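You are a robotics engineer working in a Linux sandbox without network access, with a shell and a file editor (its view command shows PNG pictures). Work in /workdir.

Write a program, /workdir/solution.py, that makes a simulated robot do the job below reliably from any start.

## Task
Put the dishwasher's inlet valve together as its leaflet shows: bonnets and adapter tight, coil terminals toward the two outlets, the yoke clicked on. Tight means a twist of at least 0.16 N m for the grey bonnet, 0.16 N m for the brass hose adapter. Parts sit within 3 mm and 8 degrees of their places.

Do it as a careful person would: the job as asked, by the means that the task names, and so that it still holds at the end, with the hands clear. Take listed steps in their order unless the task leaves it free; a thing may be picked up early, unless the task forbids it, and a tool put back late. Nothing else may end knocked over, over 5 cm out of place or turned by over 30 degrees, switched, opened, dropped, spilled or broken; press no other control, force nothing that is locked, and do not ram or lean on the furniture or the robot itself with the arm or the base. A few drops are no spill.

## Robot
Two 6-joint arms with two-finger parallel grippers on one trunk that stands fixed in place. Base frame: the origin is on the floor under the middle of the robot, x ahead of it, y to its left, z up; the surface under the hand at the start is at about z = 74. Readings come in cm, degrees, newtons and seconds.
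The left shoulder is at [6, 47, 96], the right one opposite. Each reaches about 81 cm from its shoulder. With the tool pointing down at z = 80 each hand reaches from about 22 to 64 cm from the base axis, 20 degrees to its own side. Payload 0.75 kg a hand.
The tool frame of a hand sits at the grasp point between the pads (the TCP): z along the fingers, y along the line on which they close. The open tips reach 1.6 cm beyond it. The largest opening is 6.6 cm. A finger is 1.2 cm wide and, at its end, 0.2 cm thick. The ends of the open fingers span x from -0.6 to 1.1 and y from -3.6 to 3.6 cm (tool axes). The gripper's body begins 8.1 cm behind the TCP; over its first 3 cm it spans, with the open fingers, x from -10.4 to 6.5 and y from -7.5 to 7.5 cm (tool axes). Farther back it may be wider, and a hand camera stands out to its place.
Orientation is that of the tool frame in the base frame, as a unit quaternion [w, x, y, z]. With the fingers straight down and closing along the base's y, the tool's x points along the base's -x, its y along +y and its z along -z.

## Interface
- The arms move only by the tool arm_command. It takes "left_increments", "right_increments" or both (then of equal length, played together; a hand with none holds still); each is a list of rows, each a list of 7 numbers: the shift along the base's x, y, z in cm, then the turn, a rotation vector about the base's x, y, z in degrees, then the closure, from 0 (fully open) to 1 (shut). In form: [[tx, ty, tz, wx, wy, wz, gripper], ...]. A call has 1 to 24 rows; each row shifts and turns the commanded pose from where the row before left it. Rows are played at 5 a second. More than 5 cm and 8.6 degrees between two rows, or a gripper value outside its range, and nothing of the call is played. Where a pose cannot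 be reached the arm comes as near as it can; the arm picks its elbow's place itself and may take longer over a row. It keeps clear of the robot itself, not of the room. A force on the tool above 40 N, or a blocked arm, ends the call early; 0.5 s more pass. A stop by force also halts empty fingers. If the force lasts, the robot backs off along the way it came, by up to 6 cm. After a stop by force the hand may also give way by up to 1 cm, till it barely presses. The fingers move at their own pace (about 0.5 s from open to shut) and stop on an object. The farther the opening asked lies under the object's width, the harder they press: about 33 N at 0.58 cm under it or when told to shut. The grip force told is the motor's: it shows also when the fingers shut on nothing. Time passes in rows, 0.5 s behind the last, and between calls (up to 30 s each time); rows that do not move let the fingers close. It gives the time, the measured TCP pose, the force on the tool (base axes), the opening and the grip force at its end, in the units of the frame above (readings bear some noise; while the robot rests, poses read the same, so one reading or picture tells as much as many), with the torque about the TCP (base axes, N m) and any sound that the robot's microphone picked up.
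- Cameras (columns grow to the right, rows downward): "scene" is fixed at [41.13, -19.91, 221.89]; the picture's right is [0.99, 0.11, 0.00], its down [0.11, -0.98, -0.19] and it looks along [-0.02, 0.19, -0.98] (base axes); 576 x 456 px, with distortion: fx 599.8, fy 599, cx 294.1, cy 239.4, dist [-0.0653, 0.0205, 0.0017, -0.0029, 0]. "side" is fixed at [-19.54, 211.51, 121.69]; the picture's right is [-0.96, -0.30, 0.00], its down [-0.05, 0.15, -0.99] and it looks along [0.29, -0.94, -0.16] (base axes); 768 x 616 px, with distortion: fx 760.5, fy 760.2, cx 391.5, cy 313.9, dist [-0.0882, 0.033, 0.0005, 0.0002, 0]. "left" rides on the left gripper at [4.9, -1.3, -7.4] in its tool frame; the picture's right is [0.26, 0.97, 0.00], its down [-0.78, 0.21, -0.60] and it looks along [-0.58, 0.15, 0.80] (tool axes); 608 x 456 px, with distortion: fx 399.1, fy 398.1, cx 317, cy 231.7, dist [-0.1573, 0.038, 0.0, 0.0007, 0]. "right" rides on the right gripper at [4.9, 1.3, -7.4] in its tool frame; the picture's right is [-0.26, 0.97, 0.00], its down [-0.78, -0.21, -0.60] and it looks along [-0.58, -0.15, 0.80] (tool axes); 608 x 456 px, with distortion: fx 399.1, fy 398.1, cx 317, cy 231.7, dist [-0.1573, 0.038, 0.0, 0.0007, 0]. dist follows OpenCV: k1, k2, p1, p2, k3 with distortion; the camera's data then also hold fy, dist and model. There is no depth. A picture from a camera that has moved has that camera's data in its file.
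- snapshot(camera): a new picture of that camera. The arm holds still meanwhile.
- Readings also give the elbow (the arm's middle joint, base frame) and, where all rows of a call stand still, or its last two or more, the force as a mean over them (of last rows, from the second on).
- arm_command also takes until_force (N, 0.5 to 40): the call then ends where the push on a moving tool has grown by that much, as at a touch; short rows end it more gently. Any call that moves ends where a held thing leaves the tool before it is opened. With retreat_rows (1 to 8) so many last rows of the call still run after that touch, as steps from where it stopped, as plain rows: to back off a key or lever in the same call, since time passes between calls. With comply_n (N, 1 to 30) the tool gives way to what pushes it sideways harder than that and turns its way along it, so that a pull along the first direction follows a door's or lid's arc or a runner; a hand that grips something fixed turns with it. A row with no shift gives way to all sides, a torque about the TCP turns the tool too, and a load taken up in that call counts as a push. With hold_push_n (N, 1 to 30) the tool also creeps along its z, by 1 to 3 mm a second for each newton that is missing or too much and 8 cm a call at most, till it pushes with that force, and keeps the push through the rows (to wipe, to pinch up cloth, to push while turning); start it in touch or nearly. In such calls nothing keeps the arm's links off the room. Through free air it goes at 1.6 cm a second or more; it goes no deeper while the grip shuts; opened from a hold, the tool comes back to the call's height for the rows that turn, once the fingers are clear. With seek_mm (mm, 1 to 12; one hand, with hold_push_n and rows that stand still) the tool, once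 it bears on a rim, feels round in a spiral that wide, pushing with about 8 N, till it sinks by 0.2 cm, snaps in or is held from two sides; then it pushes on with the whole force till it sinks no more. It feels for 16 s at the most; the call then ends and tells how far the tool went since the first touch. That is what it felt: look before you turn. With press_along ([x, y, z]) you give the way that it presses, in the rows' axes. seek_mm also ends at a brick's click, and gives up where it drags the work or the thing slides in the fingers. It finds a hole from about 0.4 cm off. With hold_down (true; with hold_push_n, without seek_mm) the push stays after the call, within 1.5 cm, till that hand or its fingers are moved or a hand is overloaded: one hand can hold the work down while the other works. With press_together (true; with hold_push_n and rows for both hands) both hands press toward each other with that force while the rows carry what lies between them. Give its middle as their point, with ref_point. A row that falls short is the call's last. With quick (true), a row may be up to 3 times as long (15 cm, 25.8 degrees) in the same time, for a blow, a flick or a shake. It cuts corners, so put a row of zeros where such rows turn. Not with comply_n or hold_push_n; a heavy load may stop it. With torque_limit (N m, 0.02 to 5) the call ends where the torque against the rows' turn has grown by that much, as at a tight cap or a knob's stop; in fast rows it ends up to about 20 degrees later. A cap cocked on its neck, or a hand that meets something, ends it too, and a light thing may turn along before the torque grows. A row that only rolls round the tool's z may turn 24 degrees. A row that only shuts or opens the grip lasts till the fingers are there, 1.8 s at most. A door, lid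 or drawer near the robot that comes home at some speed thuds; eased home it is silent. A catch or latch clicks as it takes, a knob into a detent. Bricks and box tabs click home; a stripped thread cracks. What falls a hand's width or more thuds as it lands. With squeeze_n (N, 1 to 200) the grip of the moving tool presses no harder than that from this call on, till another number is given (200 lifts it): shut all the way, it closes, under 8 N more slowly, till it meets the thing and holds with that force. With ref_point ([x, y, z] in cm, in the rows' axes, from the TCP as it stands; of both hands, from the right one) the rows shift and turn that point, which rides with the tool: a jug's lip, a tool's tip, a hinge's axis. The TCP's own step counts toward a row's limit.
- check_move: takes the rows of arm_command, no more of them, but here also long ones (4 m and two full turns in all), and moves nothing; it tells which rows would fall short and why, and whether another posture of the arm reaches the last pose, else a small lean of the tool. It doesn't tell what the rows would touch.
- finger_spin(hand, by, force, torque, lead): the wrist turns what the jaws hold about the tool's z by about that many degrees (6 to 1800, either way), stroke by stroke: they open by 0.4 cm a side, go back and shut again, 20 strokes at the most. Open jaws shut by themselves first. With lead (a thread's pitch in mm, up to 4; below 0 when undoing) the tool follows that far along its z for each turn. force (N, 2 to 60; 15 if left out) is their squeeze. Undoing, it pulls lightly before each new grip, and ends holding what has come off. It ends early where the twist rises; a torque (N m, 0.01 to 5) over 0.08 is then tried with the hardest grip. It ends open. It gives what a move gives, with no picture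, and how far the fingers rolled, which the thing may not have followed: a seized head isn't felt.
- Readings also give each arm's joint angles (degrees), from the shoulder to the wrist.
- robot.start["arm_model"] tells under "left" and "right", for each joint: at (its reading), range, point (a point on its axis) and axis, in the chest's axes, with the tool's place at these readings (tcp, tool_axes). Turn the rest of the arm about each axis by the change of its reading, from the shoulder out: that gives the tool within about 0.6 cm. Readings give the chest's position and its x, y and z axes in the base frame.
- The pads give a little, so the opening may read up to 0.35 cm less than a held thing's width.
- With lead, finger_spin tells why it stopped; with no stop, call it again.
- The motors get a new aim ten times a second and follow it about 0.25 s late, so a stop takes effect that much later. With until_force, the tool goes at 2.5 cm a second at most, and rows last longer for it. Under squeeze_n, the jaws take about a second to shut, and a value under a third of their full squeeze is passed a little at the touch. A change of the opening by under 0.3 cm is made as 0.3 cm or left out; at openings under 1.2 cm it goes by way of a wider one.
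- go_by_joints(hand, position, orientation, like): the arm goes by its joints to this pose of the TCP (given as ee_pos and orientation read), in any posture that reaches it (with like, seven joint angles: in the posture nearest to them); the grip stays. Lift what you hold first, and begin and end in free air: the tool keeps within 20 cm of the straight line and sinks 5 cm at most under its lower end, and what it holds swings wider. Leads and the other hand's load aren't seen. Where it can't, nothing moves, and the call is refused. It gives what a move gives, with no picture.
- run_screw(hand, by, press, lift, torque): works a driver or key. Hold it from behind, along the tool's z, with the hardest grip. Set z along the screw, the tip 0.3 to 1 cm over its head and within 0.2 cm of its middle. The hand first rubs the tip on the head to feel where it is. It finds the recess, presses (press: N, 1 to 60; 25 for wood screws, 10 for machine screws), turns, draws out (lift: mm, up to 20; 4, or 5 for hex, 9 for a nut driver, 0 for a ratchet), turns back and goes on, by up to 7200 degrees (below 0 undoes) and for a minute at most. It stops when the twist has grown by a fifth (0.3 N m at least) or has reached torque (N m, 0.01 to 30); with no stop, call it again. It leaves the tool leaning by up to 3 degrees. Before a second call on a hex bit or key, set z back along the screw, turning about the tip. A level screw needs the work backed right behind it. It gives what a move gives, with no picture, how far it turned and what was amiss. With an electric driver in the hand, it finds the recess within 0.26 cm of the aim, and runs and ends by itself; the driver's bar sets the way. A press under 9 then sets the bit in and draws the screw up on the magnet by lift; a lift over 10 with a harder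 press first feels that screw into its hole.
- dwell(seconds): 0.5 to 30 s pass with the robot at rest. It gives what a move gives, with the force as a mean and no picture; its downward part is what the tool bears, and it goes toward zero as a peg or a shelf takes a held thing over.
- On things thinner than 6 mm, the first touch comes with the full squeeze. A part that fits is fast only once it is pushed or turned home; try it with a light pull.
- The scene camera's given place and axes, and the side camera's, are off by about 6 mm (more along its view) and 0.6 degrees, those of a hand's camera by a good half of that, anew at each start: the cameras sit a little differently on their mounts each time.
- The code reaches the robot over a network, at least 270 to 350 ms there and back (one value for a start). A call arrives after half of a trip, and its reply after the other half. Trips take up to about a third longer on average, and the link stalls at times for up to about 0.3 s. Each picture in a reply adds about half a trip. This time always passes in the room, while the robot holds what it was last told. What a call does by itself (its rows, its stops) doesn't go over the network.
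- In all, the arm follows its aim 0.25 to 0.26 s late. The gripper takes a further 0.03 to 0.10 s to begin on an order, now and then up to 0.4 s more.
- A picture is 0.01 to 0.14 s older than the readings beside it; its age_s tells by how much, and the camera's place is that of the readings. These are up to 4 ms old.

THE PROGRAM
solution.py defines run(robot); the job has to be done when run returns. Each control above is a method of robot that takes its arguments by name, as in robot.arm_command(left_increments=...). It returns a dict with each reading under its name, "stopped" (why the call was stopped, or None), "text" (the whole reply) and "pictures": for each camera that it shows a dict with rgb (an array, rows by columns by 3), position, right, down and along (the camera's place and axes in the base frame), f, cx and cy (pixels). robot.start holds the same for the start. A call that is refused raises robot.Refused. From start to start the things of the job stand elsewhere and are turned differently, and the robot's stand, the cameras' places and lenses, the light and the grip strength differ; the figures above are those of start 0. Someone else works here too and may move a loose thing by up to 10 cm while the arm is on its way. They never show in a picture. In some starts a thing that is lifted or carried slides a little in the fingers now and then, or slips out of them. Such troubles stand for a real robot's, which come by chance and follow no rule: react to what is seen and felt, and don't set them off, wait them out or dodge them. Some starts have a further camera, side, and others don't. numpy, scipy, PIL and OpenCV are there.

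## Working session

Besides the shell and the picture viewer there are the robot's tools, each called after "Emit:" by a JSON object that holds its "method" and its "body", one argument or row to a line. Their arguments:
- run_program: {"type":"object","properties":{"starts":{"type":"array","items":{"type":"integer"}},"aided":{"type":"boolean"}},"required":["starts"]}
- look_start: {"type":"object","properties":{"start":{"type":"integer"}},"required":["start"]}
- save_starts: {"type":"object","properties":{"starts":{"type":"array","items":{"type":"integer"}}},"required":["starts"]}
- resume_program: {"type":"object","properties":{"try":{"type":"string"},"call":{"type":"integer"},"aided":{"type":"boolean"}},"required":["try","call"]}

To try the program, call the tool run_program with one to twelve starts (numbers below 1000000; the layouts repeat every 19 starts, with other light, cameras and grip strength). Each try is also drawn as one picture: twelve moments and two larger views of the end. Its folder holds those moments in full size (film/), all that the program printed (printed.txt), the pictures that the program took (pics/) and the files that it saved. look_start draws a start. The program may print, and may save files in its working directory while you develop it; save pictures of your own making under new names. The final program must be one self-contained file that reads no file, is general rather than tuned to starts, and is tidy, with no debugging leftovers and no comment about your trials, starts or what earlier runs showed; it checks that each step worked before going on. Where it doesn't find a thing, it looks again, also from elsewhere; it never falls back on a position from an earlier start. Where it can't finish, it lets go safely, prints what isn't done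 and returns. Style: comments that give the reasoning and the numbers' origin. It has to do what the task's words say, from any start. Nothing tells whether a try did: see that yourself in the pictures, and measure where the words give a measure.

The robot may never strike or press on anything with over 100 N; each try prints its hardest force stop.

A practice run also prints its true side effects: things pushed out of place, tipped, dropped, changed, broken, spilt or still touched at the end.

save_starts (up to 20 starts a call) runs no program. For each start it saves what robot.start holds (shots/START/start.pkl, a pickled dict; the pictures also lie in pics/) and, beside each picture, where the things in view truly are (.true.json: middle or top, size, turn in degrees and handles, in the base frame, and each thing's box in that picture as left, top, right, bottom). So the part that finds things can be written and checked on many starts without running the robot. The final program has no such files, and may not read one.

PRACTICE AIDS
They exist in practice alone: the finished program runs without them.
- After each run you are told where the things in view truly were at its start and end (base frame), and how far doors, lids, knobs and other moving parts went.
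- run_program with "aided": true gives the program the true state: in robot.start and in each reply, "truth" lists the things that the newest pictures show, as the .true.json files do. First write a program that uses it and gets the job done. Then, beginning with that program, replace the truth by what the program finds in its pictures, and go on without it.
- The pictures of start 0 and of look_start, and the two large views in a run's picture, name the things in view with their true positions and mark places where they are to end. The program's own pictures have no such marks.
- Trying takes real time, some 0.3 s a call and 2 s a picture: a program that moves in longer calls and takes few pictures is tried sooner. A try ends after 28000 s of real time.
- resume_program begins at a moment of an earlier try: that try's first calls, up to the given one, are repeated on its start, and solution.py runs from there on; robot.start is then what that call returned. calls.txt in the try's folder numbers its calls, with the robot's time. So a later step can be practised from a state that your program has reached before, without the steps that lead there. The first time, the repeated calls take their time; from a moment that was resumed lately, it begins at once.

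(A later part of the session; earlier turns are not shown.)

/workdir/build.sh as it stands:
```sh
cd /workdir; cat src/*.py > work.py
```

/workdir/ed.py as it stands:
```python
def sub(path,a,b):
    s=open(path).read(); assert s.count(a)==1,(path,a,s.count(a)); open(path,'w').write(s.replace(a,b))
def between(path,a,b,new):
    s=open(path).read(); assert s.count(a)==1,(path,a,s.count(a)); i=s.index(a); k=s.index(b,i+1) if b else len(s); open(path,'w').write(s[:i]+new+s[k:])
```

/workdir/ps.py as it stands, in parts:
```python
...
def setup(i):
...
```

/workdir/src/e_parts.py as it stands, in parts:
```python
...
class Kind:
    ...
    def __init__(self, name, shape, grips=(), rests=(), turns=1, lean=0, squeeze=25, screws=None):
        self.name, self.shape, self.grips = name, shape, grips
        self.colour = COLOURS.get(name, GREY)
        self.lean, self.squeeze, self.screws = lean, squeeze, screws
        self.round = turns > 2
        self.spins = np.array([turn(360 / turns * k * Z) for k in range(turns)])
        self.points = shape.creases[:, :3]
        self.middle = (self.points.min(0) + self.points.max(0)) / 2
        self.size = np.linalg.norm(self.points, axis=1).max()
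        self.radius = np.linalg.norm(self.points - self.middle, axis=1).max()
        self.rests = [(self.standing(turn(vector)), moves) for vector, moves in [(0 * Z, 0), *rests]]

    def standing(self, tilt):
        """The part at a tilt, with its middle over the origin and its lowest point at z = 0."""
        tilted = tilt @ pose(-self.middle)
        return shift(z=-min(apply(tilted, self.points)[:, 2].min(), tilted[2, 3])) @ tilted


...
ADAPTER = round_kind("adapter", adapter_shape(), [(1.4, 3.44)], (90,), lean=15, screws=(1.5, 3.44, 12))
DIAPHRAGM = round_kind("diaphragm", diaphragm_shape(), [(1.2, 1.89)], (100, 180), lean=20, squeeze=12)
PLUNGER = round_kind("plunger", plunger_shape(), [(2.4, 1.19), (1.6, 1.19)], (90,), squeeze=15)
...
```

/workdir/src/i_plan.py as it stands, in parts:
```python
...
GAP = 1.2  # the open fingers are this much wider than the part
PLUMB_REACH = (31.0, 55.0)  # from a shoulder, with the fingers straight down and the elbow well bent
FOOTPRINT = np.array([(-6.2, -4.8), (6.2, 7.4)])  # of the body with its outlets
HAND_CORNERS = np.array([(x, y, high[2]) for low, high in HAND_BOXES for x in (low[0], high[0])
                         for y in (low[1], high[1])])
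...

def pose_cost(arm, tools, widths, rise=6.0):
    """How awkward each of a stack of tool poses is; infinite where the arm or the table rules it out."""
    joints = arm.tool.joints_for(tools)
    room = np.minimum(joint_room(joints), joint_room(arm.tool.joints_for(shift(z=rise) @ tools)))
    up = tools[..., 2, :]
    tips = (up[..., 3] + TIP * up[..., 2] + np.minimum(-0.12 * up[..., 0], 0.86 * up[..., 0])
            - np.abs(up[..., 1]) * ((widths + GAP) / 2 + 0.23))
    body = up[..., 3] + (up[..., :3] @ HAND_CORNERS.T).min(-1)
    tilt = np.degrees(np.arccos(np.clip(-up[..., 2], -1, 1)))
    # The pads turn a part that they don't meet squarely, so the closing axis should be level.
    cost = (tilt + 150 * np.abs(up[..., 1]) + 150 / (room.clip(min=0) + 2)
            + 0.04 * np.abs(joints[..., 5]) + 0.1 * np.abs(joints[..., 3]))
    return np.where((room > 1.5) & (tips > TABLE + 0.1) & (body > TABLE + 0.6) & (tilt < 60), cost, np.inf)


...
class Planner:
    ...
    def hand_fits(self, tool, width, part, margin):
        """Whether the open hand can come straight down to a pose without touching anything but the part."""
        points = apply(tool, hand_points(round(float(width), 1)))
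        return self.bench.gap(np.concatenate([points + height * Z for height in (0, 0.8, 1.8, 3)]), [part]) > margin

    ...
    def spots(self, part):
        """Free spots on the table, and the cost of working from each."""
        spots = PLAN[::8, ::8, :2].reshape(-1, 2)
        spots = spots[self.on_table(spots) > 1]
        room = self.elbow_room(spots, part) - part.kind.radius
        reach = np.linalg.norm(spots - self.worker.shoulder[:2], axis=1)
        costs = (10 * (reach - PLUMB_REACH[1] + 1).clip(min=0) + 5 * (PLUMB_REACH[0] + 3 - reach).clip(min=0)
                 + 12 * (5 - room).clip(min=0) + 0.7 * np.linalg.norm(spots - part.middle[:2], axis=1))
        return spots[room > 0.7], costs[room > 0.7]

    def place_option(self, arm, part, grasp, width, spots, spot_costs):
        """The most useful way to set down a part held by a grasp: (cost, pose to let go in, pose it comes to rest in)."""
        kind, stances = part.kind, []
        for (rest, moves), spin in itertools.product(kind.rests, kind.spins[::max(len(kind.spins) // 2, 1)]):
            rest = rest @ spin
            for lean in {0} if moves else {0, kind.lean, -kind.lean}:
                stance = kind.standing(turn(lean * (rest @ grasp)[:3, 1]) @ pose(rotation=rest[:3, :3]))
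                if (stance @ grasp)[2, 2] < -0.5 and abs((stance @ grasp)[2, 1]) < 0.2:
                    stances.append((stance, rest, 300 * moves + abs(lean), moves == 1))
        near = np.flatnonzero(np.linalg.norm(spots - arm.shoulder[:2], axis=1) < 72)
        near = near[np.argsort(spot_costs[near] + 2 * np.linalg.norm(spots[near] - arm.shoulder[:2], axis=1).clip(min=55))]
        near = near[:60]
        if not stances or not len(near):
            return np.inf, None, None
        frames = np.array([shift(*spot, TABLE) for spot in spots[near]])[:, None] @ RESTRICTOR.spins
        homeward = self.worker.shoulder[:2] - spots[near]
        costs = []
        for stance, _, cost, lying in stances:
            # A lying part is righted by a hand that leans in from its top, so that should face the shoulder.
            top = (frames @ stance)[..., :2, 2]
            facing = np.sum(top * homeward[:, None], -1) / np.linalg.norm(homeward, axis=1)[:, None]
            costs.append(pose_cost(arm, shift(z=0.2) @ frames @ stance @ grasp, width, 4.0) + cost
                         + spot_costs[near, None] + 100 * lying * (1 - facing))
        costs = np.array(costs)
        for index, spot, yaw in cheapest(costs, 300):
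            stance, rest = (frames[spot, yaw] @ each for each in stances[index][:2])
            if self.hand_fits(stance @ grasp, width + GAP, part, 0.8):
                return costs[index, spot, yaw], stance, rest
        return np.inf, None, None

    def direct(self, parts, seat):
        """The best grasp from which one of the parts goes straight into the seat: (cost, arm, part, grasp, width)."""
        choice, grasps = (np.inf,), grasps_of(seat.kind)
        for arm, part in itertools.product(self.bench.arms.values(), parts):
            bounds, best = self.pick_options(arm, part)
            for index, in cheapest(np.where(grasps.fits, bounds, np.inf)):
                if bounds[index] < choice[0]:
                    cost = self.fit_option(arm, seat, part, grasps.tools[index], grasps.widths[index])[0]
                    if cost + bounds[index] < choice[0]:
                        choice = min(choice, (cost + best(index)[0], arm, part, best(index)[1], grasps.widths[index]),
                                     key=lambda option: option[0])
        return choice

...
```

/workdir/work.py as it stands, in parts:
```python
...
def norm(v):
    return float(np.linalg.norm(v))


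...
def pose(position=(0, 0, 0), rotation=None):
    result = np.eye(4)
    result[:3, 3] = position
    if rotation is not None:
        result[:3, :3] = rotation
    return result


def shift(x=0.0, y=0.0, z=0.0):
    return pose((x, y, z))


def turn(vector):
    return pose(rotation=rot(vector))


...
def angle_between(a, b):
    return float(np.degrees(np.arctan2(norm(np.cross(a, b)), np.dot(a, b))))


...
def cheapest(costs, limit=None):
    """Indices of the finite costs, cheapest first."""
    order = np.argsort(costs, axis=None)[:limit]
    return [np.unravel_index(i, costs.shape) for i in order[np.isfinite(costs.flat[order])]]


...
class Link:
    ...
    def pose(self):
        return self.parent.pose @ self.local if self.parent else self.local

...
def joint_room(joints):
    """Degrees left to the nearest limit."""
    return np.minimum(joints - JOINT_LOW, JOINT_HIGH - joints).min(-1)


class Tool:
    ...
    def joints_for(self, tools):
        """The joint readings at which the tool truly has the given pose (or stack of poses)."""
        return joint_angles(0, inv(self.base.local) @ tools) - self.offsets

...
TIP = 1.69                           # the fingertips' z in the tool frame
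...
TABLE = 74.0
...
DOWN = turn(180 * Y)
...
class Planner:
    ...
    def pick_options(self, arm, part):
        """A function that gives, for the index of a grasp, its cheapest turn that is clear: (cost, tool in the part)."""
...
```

```bash
cd /workdir; python3 - <<'E'
from ed import *
sub('src/e_parts.py','''        self.rests = [(self.standing(turn(vector)), moves) for vector, moves in [(0 * Z, 0), *rests]]
''','''        self.rests = [(self.standing(turn(vector)), moves) for vector, moves in [(0 * Z, 0), *rests]]

    def next_up(self, moves):
        """The part's own direction that should point up after the next of so many moves."""
        return next(rest[2, :3] for rest, left in self.rests if left == moves - 1)
''')
sub('src/e_parts.py','[(1.2, 1.89)], (100, 180)','[(1.2, 1.89), (0.15, 2.4)], (100, 180)')
sub('src/i_plan.py','''        costs = (10 * (reach - PLUMB_REACH[1] + 1).clip(min=0)''','''        costs = (25 * (reach - PLUMB_REACH[1] + 1).clip(0, 5)''')
between('src/i_plan.py','    def place_option(','    def direct(','''    def righting_cost(self, kind, rests, moves):
        """How awkward it is to take a fallen part, in each of a stack of poses, with a hand that can turn it up."""
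        side = rests[..., :3, :3] @ kind.next_up(moves)
        headings = np.round(np.degrees(np.arctan2(side[..., 1], side[..., 0])) / 15).astype(int) % 24
        tools = QUARTER_HOURS[headings] @ turn(45 * Y) @ DOWN @ shift(z=-TIP)
        tools[..., :3, 3] += (rests @ (*kind.middle, 1))[..., :3] + 0.5 * Z
        return np.min([pose_cost(arm, tools @ turn(flip * Z), 2.0) for arm in self.bench.arms.values()
                       for flip in (0, 180)], 0).clip(max=250)

    def place_option(self, arm, part, grasp, width, spots, spot_costs):
        """The most useful way to set down a part held by a grasp: (cost, pose to let go in, pose it comes to rest in)."""
        kind, stances = part.kind, []
        for (rest, moves), spin in itertools.product(kind.rests, kind.spins[::max(len(kind.spins) // 2, 1)]):
            rest = rest @ spin
            for lean in {0} if moves else {0, kind.lean, -kind.lean}:
                stance = kind.standing(turn(lean * (rest @ grasp)[:3, 1]) @ pose(rotation=rest[:3, :3]))
                # Where the fingertips would touch the table first, the part falls the last few millimetres.
                fall = max(0.1 - tip_height(stance @ grasp, width), 0)
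                if (stance @ grasp)[2, 2] < -0.5 and abs((stance @ grasp)[2, 1]) < 0.2 and fall < 0.6:
                    stances.append((shift(z=fall) @ stance, rest, abs(lean) + 100 * fall, moves))
        reach = np.linalg.norm(spots - arm.shoulder[:2], axis=1)
        near = np.flatnonzero(reach < 72)
        near = near[np.argsort(spot_costs[near] + 2 * reach[near].clip(min=55))][:60]
        if not stances or not len(near):
            return np.inf, None, None
        frames = np.array([shift(*spot, TABLE) for spot in spots[near]])[:, None] @ QUARTER_HOURS
        costs = np.array([pose_cost(arm, shift(z=0.2) @ frames @ stance @ grasp, width, 4.0) + cost + spot_costs[near, None]
                          + (300 * moves + self.righting_cost(kind, frames @ rest, moves) if moves else 0)
                          for stance, rest, cost, moves in stances])
        for index, spot, yaw in cheapest(costs, 300):
            stance, rest = (frames[spot, yaw] @ each for each in stances[index][:2])
            if self.hand_fits(stance @ grasp, width + GAP, part, 0.8):
                return costs[index, spot, yaw], stance, rest
        return np.inf, None, None

''')
between('src/i_plan.py','def pose_cost(','    # The pads turn a part','''def tip_height(tools, widths):
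    """The z of the opened fingers' lowest corner."""
    up = tools[..., 2, :]
    return (up[..., 3] + TIP * up[..., 2] + np.minimum(-0.12 * up[..., 0], 0.86 * up[..., 0])
            - np.abs(up[..., 1]) * ((widths + GAP) / 2 + 0.23))


def pose_cost(arm, tools, widths, rise=6.0):
    """How awkward each of a stack of tool poses is; infinite where the arm or the table rules it out."""
    joints = arm.tool.joints_for(tools)
    room = np.minimum(joint_room(joints), joint_room(arm.tool.joints_for(shift(z=rise) @ tools)))
    up, tips = tools[..., 2, :], tip_height(tools, widths)
    body = up[..., 3] + (up[..., :3] @ HAND_CORNERS.T).min(-1)
    tilt = np.degrees(np.arccos(np.clip(-up[..., 2], -1, 1)))
''')
sub('src/i_plan.py','''HAND_CORNERS =''','''QUARTER_HOURS = np.array([turn(angle * Z) for angle in range(0, 360, 15)])
HAND_CORNERS =''')
E
sed -i 's/QUARTER_HOURS/COMPASS/g' src/i_plan.py; sh build.sh; (python3 ps.py 8 0 0 2 3 5 > /tmp/o1 2>&1 & python3 ps.py 8 0 7 10 11 > /tmp/o2 2>&1; wait; cat /tmp/o1 /tmp/o2 | cut -c1-250)
```

```text
restrictor 0 [0, 0, 0, 0, 0, 0, 0, 0] 4s
restrictor 1 [1, 1, 1, 99, 1, 0, 99, 1] 10s
      L3 restrictor r1 [58.  2.] body[40.  8.] no grasp no grasp
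restrictor 2 [1, 1, 2, 2, 1, 1, 1, 1] 18s
adapter 0 [0, 1, 9, 0, 1, 0, 0, 1] 7s
      L1 adapter r0 [ 43. -19.] body[32.  6.] r1 >1 [ 43. -18.] up[0 0 1]; r2 >2 [ 43. -18.] up[0 0 1]; r1 >1 [ 43. -18.] up[0 0 1]; r2 >2 [ 43. -18.] up[0 0 1]; r2 >0 [ 43. -18.] up[0 0 1];
adapter 1 [1, 1, 1, 2, 1, 1, 1, 1] 9s
diaphragm 0 [0, 0, 0, 0, 0, 0, 0, 0] 5s
diaphragm 1 [1, 3, 1, 1, 3, 1, 1, 2] 16s
diaphragm 2 [2, 2, 2, 2, 2, 3, 2, 6] 24s
      L13 diaphragm r2 [ 42. -23.] body[39. 12.] r44 >36 [33. -1.] up[-1  0  0]; r6 >6 [33. -1.] up[-1  0  0]; l24 >24 [37. 27.] up[-1  0  0]; l25 >25 [37. 27.] up[-1  0  0]; l24 l0
plunger 0 [0, 0, 0, 0, 0, 0, 0, 0] 2s
plunger 1 [9, 9, 4, 1, 99, 9, 3, 0] 11s
      L15 plunger r1 [59.  0.] body[33. -5.] l44 >44 [43. -4.] up[-1  0  0]; r2 >2 [ 43. -19.] up[1 0 0]; r0 >0 [ 43. -19.] up[1 0 0]; r1 >1 [ 43. -19.] up[1 0 0]; r0 >0 [ 43. -19.] up[1 0 0];
bonnet 0 [0, 1, 1, 0, 0, 1, 1, 1] 8s
bonnet 1 [9, 1, 2, 1, 3, 1, 1, 1] 25s
      L3 bonnet r1 [ 58. -11.] body[40.  8.] r11 >11 [ 49. -21.] up[1 0 0]; r31 >56 [ 47. -20.] up[0 0 1]; r0 >0 [ 47. -20.] up[0 0 1]; r0 >0 [ 47. -20.] up[0 0 1]; r3 >0 [ 47. -20.] up[0 0 1];
orange coil 0 [0, 99, 0, 1, 0, 0, 0, 0] 3s
      L12 orange coil r0 [61. 13.] body[41. 15.] no grasp no grasp
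orange coil 1 [1, 0, 2, 3, 1, 2, 1, 2] 10s
orange coil 2 [3, 1, 2, 2, 3, 9, 9, 9] 16s
      L6 orange coil r2 [54. 19.] body[ 41. -11.] l0 >0 [31.  1.] up[ 0  0 -1]; l2 >2 [31.  1.] up[ 0  0 -1]; l1 >1 [31.  1.] up[ 0  0 -1]; l1 >1 [31.  1.] up[ 0  0 -1]; l1 >1 [31.  1.] up[ 0  0 -1];
orange coil 3 [3, 3, 2, 2, 2, 4, 2, 1] 13s
orange coil 4 [2, 2, 2, 2, 5, 9, 1, 2] 12s
      L12 orange coil r4 [55.  3.] body[41. 15.] r28 >28 [34.  1.] up[1 0 0]; l2 >2 [39. 28.] up[1 0 0]; l44 >44 [39. 29.] up[1 0 0]; l47 >43 [41. 29.] up[ 0 -1  0]; l13 l30
yoke 0 [0, 0, 0, 0, 0, 0, 0, 0] 3s
yoke 1 [99, 99, 99, 99, 99, 99, 99, 99] 2s
      L0 yoke r1 [38. -7.] body[39. 12.] no grasp no grasp
yoke 2 [0, 0, 0, 0, 2, 1, 1, 0] 4s
```

```bash
cd /workdir; cat > t.py <<'E'
from ps import *
b,P=setup(15); part=b.things[-1]; g=grasps_of(PLUNGER); rest=PLUNGER.rests[1][0]
for yaw in range(0,360,45):
    part.put(shift(43,-19,TABLE)@turn(yaw*Z)@rest,.1); arm=b.arms['right']
    bounds,best=P.pick_options(arm,part); sp=P.spots(part); o=[]
    for i in np.flatnonzero(np.isfinite(bounds)):
        pitch=angle_between(g.tools[i][:3,2],-Z)
        if pitch<61: o.append(f'p{pitch:.0f} c{g.costs[i]:.0f} {bounds[i]:.0f}/{best(i)[0]:.0f}/{P.place_option(arm,part,g.tools[i],g.widths[i],*sp)[0]:.0f}')
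    print(yaw,'%.0f'%P.righting_cost(PLUNGER,part.pose[None],1)[0],*o[:7])
print(sorted({(round(angle_between(t[:3,2],-Z)),c) for t,c in zip(g.tools,g.costs)})[:30])
E
python3 t.py
```

```text
0 250 p60 c20 67/67/452 p60 c20 71/71/455 p60 c24 69/69/452 p60 c24 73/73/455
45 250 p60 c20 78/78/452 p60 c24 74/74/452
90 82 p60 c20 63/88/452 p45 c20 111/136/111 p60 c20 67/67/455 p60 c24 67/67/452 p45 c24 110/inf/115 p45 c24 104/129/111 p60 c24 70/70/455
135 58 p60 c20 61/86/452 p45 c20 78/inf/115 p45 c20 81/inf/111 p60 c20 63/inf/455 p60 c24 65/90/452 p45 c24 82/inf/115 p45 c24 85/inf/111
180 61 p60 c20 67/67/452 p45 c20 81/inf/115 p45 c20 86/inf/111 p60 c20 68/68/455 p60 c24 71/71/452 p45 c24 86/111/115 p45 c24 90/inf/111
225 250
270 59 p60 c20 64/64/452 p45 c20 80/80/115 p45 c20 83/83/111 p60 c20 65/65/455 p60 c24 68/68/452 p45 c24 84/84/115 p45 c24 87/87/111
315 60 p60 c20 62/62/452 p45 c20 81/81/115 p45 c20 84/84/111 p60 c20 65/65/455 p60 c24 66/66/452 p45 c24 85/85/115 p45 c24 88/88/111
[(0, np.float64(0.0)), (0, np.float64(4.0)), (0, np.float64(10.0)), (0, np.float64(14.0)), (0, np.float64(20.0)), (0, np.float64(24.0)), (15, np.float64(0.0)), (15, np.float64(4.0)), (15, np.float64(10.0)), (15, np.float64(14.0)), (15, np.float64(20.0)), (15, np.float64(24.0)), (30, np.float64(0.0)), (30, np.float64(4.0)), (30, np.float64(10.0)), (30, np.float64(14.0)), (30, np.float64(20.0)), (30, np.float64(24.0)), (45, np.float64(0.0)), (45, np.float64(4.0)), (45, np.float64(10.0)), (45, np.float64(14.0)), (45, np.float64(20.0)), (45, np.float64(24.0)), (60, np.float64(0.0)), (60, np.float64(4.0)), (60, np.float64(10.0)), (60, np.float64(14.0)), (60, np.float64(20.0)), (60, np.float64(24.0))]
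```

```bash
cd /workdir; ls; wc -l src/*.py; cat build.sh
```

```text
__pycache__
bm.py
body.par
build.sh
cal0.py
calib.pkl
collect.py
dev.py
dev_solution.py
ed.py
exp.py
exp2.py
fb.py
ff.py
fitbody.py
fitfing.py
fitparts.py
fl.py
fp.py
fq.py
fv.py
jest.py
kin.py
lab.py
lagan.py
layouts.py
mont.py
offcal.py
pics
pl.py
plungers.pkl
plungers2.pkl
ps.py
rb.py
rp.py
runs
shapes_dev.py
shots
solution.py
src
start0
stats.py
surveys
sv.py
t.py
tools.py
v
work.py
    94 src/a_geom.py
   374 src/b_vision.py
    98 src/c_belief.py
    75 src/d_kin.py
   234 src/e_parts.py
   216 src/f_arm.py
   230 src/g_bench.py
   247 src/h_find.py
   253 src/i_plan.py
   209 src/j_job.py
   175 src/k_run.py
  2205 total
cd /workdir; cat src/*.py > work.py
```

```bash
cd /workdir; cat src/a_geom.py src/d_kin.py src/e_parts.py
```

```text
import collections
import functools
import itertools

import cv2
import numpy as np
from scipy.spatial import ConvexHull
from scipy.spatial.transform import Rotation

# ----------------------------------------------------------------------------
# Poses are 4 x 4 matrices; lengths are in cm and angles in degrees.
# ----------------------------------------------------------------------------
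X, Y, Z = np.eye(3)
inv = np.linalg.inv


def norm(v):
    return float(np.linalg.norm(v))


def unit(v):
    return np.asarray(v, float) / max(norm(v), 1e-9)


def wrap(angle, period=360.0):
    return (angle + period / 2) % period - period / 2


def rot(vector):
    """Rotation matrix of a rotation vector."""
    return cv2.Rodrigues(np.radians(np.asarray(vector, float)))[0]


def rotvec(matrix):
    return np.degrees(Rotation.from_matrix(matrix[:3, :3]).as_rotvec())


def pose(position=(0, 0, 0), rotation=None):
    result = np.eye(4)
    result[:3, 3] = position
    if rotation is not None:
        result[:3, :3] = rotation
    return result


def shift(x=0.0, y=0.0, z=0.0):
    return pose((x, y, z))


def turn(vector):
    return pose(rotation=rot(vector))


def step(six):
    """The small motion given by a shift and a rotation vector."""
    return pose(six[:3], rot(six[3:]))


def six(motion):
    return np.r_[motion[:3, 3], rotvec(motion)]


def apply(frame, points):
    return np.asarray(points, float) @ frame[:3, :3].T + frame[:3, 3]


def angle_between(a, b):
    return float(np.degrees(np.arctan2(norm(np.cross(a, b)), np.dot(a, b))))


def swing(a, b):
    """The shortest rotation that takes direction a to direction b."""
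    return rot(unit(np.cross(a, b)) * angle_between(a, b))


def heading(v):
    return float(np.degrees(np.arctan2(v[1], v[0])))


def toward(angle):
    return np.array([np.cos(np.radians(angle)), np.sin(np.radians(angle)), 0.0])


def cheapest(costs, limit=None):
    """Indices of the finite costs, cheapest first."""
    order = np.argsort(costs, axis=None)[:limit]
    return [np.unravel_index(i, costs.shape) for i in order[np.isfinite(costs.flat[order])]]


def adjoint(frame):
    """The matrix that carries a small motion from a frame's own axes to its parent's."""
    result = np.kron(np.eye(2), frame[:3, :3])
    result[:3, 3:] = np.radians(np.cross(frame[:3, 3], frame[:3, :3].T).T)
    return result


# ----------------------------------------------------------------------------
# The arms. Lengths and ranges are those of the robot's arm_model; joints are
# waist, shoulder, elbow, forearm roll, wrist pitch and hand roll.
# ----------------------------------------------------------------------------
UPPER_ARM, FOREARM, HAND = np.array([5.955, 0.0, 30.0]), 30.0, 19.97
JOINT_AXES = (Z, Y, Y, Z, Y, Z)
JOINT_LINKS = (shift(), pose(UPPER_ARM), shift(z=FOREARM), shift(), shift(), shift(z=HAND))
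# Inside the stops; the elbow and the wrist pitch also stay clear of straight, where Cartesian rows get stuck.
JOINT_LOW = np.array([-170, -95, 26, -165, 12, -168])
JOINT_HIGH = np.array([170, 68, 165, 165, 123, 168])


def joint_frames(shoulder, joints):
    """The frame behind each joint and, last, the tool's."""
    frames, frame = [], pose(shoulder)
    for angle, axis, link in zip(joints, JOINT_AXES, JOINT_LINKS):
        frames.append(frame @ turn(angle * axis))
        frame = frames[-1] @ link
    return frames + [frame]


def joint_angles(shoulder, tools):
    """Inverse kinematics (elbow up) of one tool pose or a stack; out of reach, the elbow comes out straight."""
    wrist = tools[..., :3, 3] - HAND * tools[..., :3, 2] - shoulder
    reach, upper = np.linalg.norm(wrist, axis=-1), norm(UPPER_ARM)
    waist = np.arctan2(wrist[..., 1], wrist[..., 0])
    chord = np.arccos(wrist[..., 2] / reach)
    at_shoulder, at_wrist = (np.arccos(np.clip((a * a + reach ** 2 - b * b) / (2 * a * reach), -1, 1))
                             for a, b in ((upper, FOREARM), (FOREARM, upper)))
    lift, slope = chord - at_shoulder - np.arctan2(UPPER_ARM[0], UPPER_ARM[2]), chord + at_wrist
    side = np.stack([-np.sin(waist), np.cos(waist), 0 * waist], -1)
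    along = np.stack([np.cos(waist) * np.sin(slope), np.sin(waist) * np.sin(slope), np.cos(slope)], -1)
    m = np.stack([np.cross(side, along), side, along], -2) @ tools[..., :3, :3]
    return np.degrees(np.stack([waist, lift, slope - lift, np.arctan2(m[..., 1, 2], m[..., 0, 2]),
                                np.arccos(m[..., 2, 2].clip(-1, 1)), np.arctan2(m[..., 2, 1], -m[..., 2, 0])], -1))


def joint_room(joints):
    """Degrees left to the nearest limit."""
    return np.minimum(joints - JOINT_LOW, JOINT_HIGH - joints).min(-1)


class Tool:
    """Where the fingers truly are: the read joint angles plus unknown offsets, on a base that is a little off."""

    def __init__(self, belief, shoulder):
        self.base = Link(belief, None, pose(shoulder), (0.8, 0.8, 0.8, 0.5, 0.5, 0.5))
        # The fingertips lie 2 to 6 degrees off the readings, and most of that arises in the wrist.
        self.index = belief.add(self, (0.7, 0.7, 0.7, 4, 4, 4))
        self.offsets = np.zeros(6)
        self.joints = np.zeros(6)

    def correct(self, change):
        self.offsets += change

    def frames(self, joints):
        return [self.base.local @ frame for frame in joint_frames((0, 0, 0), joints + self.offsets)]

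    def joints_for(self, tools):
        """The joint readings at which the tool truly has the given pose (or stack of poses)."""
        return joint_angles(0, inv(self.base.local) @ tools) - self.offsets

    @property
    def pose(self):
        return self.frames(self.joints)[-1]

    def chain(self):
        base, slopes = self.base.chain()
        *frames, tool = self.frames(self.joints)
        back = inv(tool)
        slopes = adjoint(back @ base) @ slopes
        slopes[:, self.index] = np.stack([adjoint(back @ f)[:, 3:] @ a for f, a in zip(frames, JOINT_AXES)], 1)
        return tool, slopes


# ----------------------------------------------------------------------------
# The parts, as measured in calibrated hand-camera pictures. A part's frame has
# its origin under its middle and z up as it stands in the valve. The body's
# origin lies between the two seats, with the outlets toward -y.
# ----------------------------------------------------------------------------
INLET, SEATS = (0.0, 5.4), ((-3.0, 0.0), (3.0, 0.0))
LEAFLET_WIDTH = 42.0
PLATE_TOP, SEAT_FLOOR, SEAT_RIM, INLET_RIM = 0.3, 2.83, 3.4, 5.0


def body_shape():
    s = Shape()
    s.block((-6.2, -2.6, 0), (6.2, 7.4, PLATE_TOP))
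    s.frame((-6.2, -2.6), (6.2, 7.4), PLATE_TOP)
    s.block((-3, -1.07, 0), (3, 1.07, 1.86))
    s.block((-0.97, 0, 0), (0.97, 5.4, 1.87))
    for side, seat in zip((-1, 1), SEATS):
        for y in (-1.4, 6.0):
            s.ring(0.275, PLATE_TOP, shift(5.2 * side, y))
        s.line((-3, 1.07 * side, 1.86), (3, 1.07 * side, 1.86), weight=0.5)
        s.line((0.97 * side, 1.07, 1.87), (0.97 * side, 5.4, 1.87), weight=0.5)
        at = shift(*seat)
        s.lathe([(1.79, PLATE_TOP, 1), (1.79, 2.2, 0), (1.6, SEAT_FLOOR, 0)], at=at)
        s.tube(1.28, 1.6, SEAT_FLOOR - 0.1, SEAT_RIM, at)
        s.wall(1.72, 2.5, 1.72, 3.3, at)
        s.ring(1.6, SEAT_RIM, at)
        s.ring(1.28, SEAT_RIM, at)
        s.ring(0.385, SEAT_FLOOR, at, weight=2)
        s.lathe([(0.6, 1.8, 0), (0.6, 3.4, 0), (0.55, 4.4, 0), (0.5, 4.71, 1)], at=at @ shift(z=1.23) @ turn(90 * X))
    at = shift(*INLET)
    s.lathe([(1.44, PLATE_TOP, 1), (1.44, 2.5, 0)], at=at)
    s.tube(1.01, 1.26, 2.4, INLET_RIM, at)
    s.wall(1.33, 3.8, 1.33, 4.9, at)
    s.ring(1.26, INLET_RIM, at)
    s.ring(1.01, INLET_RIM, at)
    return s.done()


def restrictor_shape():
    s = Shape(0.15)
    s.lathe([(0.95, 0.08, 1), (0.95, 1.21, 1)])
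    s.ring(0.235, 1.31, weight=2)
    return s.done()


def strainer_shape():
    s = Shape(0.15)
    s.lathe([(0.96, 0.08, 1), (0.96, 2.0, 1)])
    s.ring(0.735, 2.0)
    return s.done()


def adapter_shape():
    s = Shape(0.2)
    s.lathe([(1.72, 0.1, 1), (1.72, 2.13, 0.5)], bore=1.36)
    s.lathe([(1.55, 1.9, 0), (1.55, 2.15, 0), (1.55, 2.5, 1), (0.69, 2.9, 0), (0.69, 3.85, 0.5)])
    s.ring(0.55, 3.85)
    s.ring(1.36, 0.0)
    return s.done()


def diaphragm_shape():
    s = Shape(0.15)
    s.lathe([(1.2, 0.1, 0), (1.2, 0.15, 1), (1.2, 0.2, 0)])
    s.tube(0, 1.1, 0, 0.3)
    s.tube(0, 0.94, 0, 0.6)
    s.lathe([(0.945, 0.4, 1), (0.945, 1.6, 1)], bore=0.66)
    s.ring(0.66, 1.6)
    return s.done()


def plunger_shape():
    s = Shape(0.15)
    # The polished wall mirrors the table and often fades into it; the spring on top always glints.
    for radius, z0, z1, wall, rims in ((0.595, 0.08, 3.15, 0.3, (0.3, 0.1)), (0.33, 3.2, 3.92, 1.5, (0, 2))):
        s.tube(0, radius, z0, z1)
        s.wall(radius, z0, radius, z1, weight=wall)
        for z, weight in zip((z0, z1), rims):
            s.ring(radius, z, weight=weight)
    return s.done()


def bonnet_shape():
    s = Shape(0.2)
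    s.lathe([(2.13, 0.05, 1), (2.13, 1.95, 1)], bore=1.73)
    s.ring(1.73, 0.0)
    s.tube(0.7, 2.13, 1.3, 1.95)
    s.lathe([(0.955, 2.0, 0.3), (0.955, 5.9, 1)])
    return s.done()


def coil_shape():
    s = Shape(0.2)
    s.box((-1.82, -1.82, 0), (1.82, 1.82, 3), corner=0.16)
    s.box((-1.11, -2.34, 1.3), (1.11, -1.7, 2.6), 0.5, 0.16)
    for side in (-1, 1):
        s.ring(1.035, 1.5 + 1.5 * side)
        # The terminals count most: but for them, a coil looks the same from the front and the back.
        x = 0.58 * side
        s.block((x - 0.04, -3.3, 1.69), (x + 0.04, -2.3, 2.29))
        s.line((x, -3.3, 1.69), (x, -3.3, 2.29), weight=5)
        for z in (1.69, 2.29):
            s.line((x, -2.5, z), (x, -3.3, z), weight=2.5)
        for y in (-1.1, 1.1):
            s.line((1.81 * side, y, 0.1), (1.81 * side, y, 2.9))
    return s.done()


def yoke_shape():
    s = Shape(0.2)
    s.box((-4.72, -1.5, 0), (4.72, 1.5, 0.78), corner=0.05)
    s.box((-1.09, -0.97, 0.78), (1.09, 0.97, 1.95), 0.5, 0.15, foot=False)
    for seat in SEATS:
        s.ring(1.02, 0.78, shift(*seat))
        s.ring(1.02, 0.0, shift(*seat))
    return s.done()


def block_shape():
    s = Shape(0.3)
    s.box((-4.03, -1.82, 0), (4.03, 1.82, 1.62), corner=0.1)
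    for x in (-2.2, 2.2):
        s.ring(0.68, 1.62, shift(x))
    return s.done()


def leaflet_shape(width):
    """The leaflet on its stand, from the middle of its foot line; it leans back along x."""
    s = Shape()
    s.frustum((-0.5, 20, -width / 2, width / 2, 0), (13, 15, -width / 2, width / 2, 27))
    return s.done()


# Ranges of hue, saturation and brightness, wide enough for the cameras' colour casts and for shade.
GREY = ((-30, 330), (0, 0.33), (0.3, 9))
COLOURS = {"diaphragm": ((-12, 15), (0.45, 1), (0, 9)), "orange coil": ((16, 33), (0.55, 1), (0, 9)),
           "plunger block": ((22, 39), (0.22, 0.68), (0.3, 9)), "adapter": ((33, 50), (0.62, 1), (0, 9)),
           "strainer": ((35, 58), (0.38, 1), (0, 9)), "restrictor": ((100, 150), (0.28, 1), (0, 9)),
           "blue coil": ((200, 235), (0.38, 1), (0, 9)), "yoke": ((-30, 330), (0, 0.45), (0, 0.62))}


class Kind:
    """A kind of part.

    grips: where the fingers may take it, as (point, closing axis or None for any radius, width); the first
    is the one for fitting it. rests: how else than upright it can lie, as (rotation vector, moves to right it).
    turns: how many turns about z look alike. lean: the tilt from which it safely rocks back upright when let go
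    (half of what tips it). squeeze: newtons, light for thin plastic and rubber. screws: the height and the width
    of the grip for screwing it, and the newtons to press it with.
    """

    def __init__(self, name, shape, grips=(), rests=(), turns=1, lean=0, squeeze=25, screws=None):
        self.name, self.shape, self.grips = name, shape, grips
        self.colour = COLOURS.get(name, GREY)
        self.lean, self.squeeze, self.screws = lean, squeeze, screws
        self.round = turns > 2
        self.spins = np.array([turn(360 / turns * k * Z) for k in range(turns)])
        self.points = shape.creases[:, :3]
        self.middle = (self.points.min(0) + self.points.max(0)) / 2
        self.size = np.linalg.norm(self.points, axis=1).max()
        self.radius = np.linalg.norm(self.points - self.middle, axis=1).max()
        self.rests = [(self.standing(turn(vector)), moves) for vector, moves in [(0 * Z, 0), *rests]]

    def next_up(self, moves):
        """The part's own direction that should point up after the next of so many moves."""
        return next(rest[2, :3] for rest, left in self.rests if left == moves - 1)

    def standing(self, tilt):
        """The part at a tilt, with its middle over the origin and its lowest point at z = 0."""
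        tilted = tilt @ pose(-self.middle)
        return shift(z=-min(apply(tilted, self.points)[:, 2].min(), tilted[2, 3])) @ tilted


def round_kind(name, shape, grips, rests, **traits):
    return Kind(name, shape, [((0, 0, z), None, width) for z, width in grips],
                [(tilt * Y, 1 + (tilt == 180)) for tilt in rests], 24, **traits)


def coil_kind(name):
    return Kind(name, coil_shape(), [((0, 0, 2.0), X, 3.62), ((0, 1.2, 1.5), Z, 3.0)],
                [(-90 * X, 1), (180 * X, 2), (90 * Y, 2), (-90 * Y, 2)], lean=15)


BODY = Kind("valve body", body_shape(), [((*INLET, 4.0), toward(a), 2.66) for a in (90, 45, 135, 0)], squeeze=200)
RESTRICTOR = round_kind("restrictor", restrictor_shape(), [(1.1, 1.9), (0.65, 1.9)], (90, 180), lean=20, squeeze=12)
STRAINER = round_kind("strainer", strainer_shape(), [(1.55, 1.92), (1.0, 1.92)], (90, 180), lean=15, squeeze=12)
ADAPTER = round_kind("adapter", adapter_shape(), [(1.4, 3.44)], (90,), lean=15, screws=(1.5, 3.44, 12))
DIAPHRAGM = round_kind("diaphragm", diaphragm_shape(), [(1.2, 1.89), (0.15, 2.4)], (100, 180), lean=20, squeeze=12)
PLUNGER = round_kind("plunger", plunger_shape(), [(2.4, 1.19), (1.6, 1.19)], (90,), squeeze=15)
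BONNET = round_kind("bonnet", bonnet_shape(), [(4.3, 1.91), (3.3, 1.91), (1.1, 4.26)], (107,), lean=20,
                    screws=(2.65, 1.91, 15))
BLUE_COIL, ORANGE_COIL = coil_kind("blue coil"), coil_kind("orange coil")
YOKE = Kind("yoke", yoke_shape(), [((0, 0, 1.5), Y, 1.94), ((0, 0, 1.5), X, 2.18)], [(180 * X, 2), (90 * X, 1)], 2, 15)
BLOCK = Kind("plunger block", block_shape(), turns=2)


class Seat:
    """A part's place in the valve. Heights are those of the part's underside over the table.

    gates: the heights just above each edge that it has to pass, where the hand takes aim. mouth: the last of
    these edges. free: where it is let go. home: where it ends.
    """

    def __init__(self, kind, at, gates, mouth, free, home):
        self.kind, self.at, self.gates, self.mouth, self.free, self.home = kind, at, gates, mouth, free, home
        self.part, self.turned, self.done = None, 0.0, False

    def take_in(self, part, body):
        """Declares a part that has just been let go to be in this seat."""
        self.part, self.turned = part, 0.0
        part.parent = body
        part.reset(body, shift(*self.at, self.free if self.kind.screws else self.home), part.slack())
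        part.lost = False

    def holds_its_part(self):
        """Whether the part is seen where it belongs, well within the 3 mm and 8 degrees that are allowed."""
        place = self.part.local
        askew = np.abs(wrap(heading(place[:3, 0]), 360 / len(self.kind.spins))) * (not self.kind.round)
        return (norm(place[:2, 3] - self.at) < 0.25 and place[2, 3] < self.home + 0.3
                and angle_between(place[:3, 2], Z) < 6 and askew < 5)


def leaflet_steps():
    """The steps in the leaflet's order. Seen from the outlets, it has the blue coil on the left."""
    return [Seat(RESTRICTOR, INLET, [5.55], INLET_RIM, 4.55, 2.6),
            Seat(STRAINER, INLET, [5.55], INLET_RIM, 4.15, 3.9),
            Seat(ADAPTER, INLET, [6.45], 5.2, 4.8, 4.0),
            *(Seat(DIAPHRAGM, at, [3.95], SEAT_RIM, 2.9, 2.8) for at in SEATS),
            *(Seat(PLUNGER, at, [4.95], 4.4, 3.65, 3.6) for at in SEATS),
            *(Seat(BONNET, at, [8.15, 5.8], 3.8, 3.2, 2.6) for at in SEATS),
            *(Seat(kind, at, [9.2], 8.6, 4.75, 4.6) for kind, at in zip((BLUE_COIL, ORANGE_COIL), SEATS)),
            Seat(YOKE, (0.0, 0.0), [9.2], 8.6, 7.7, 7.6)]
```

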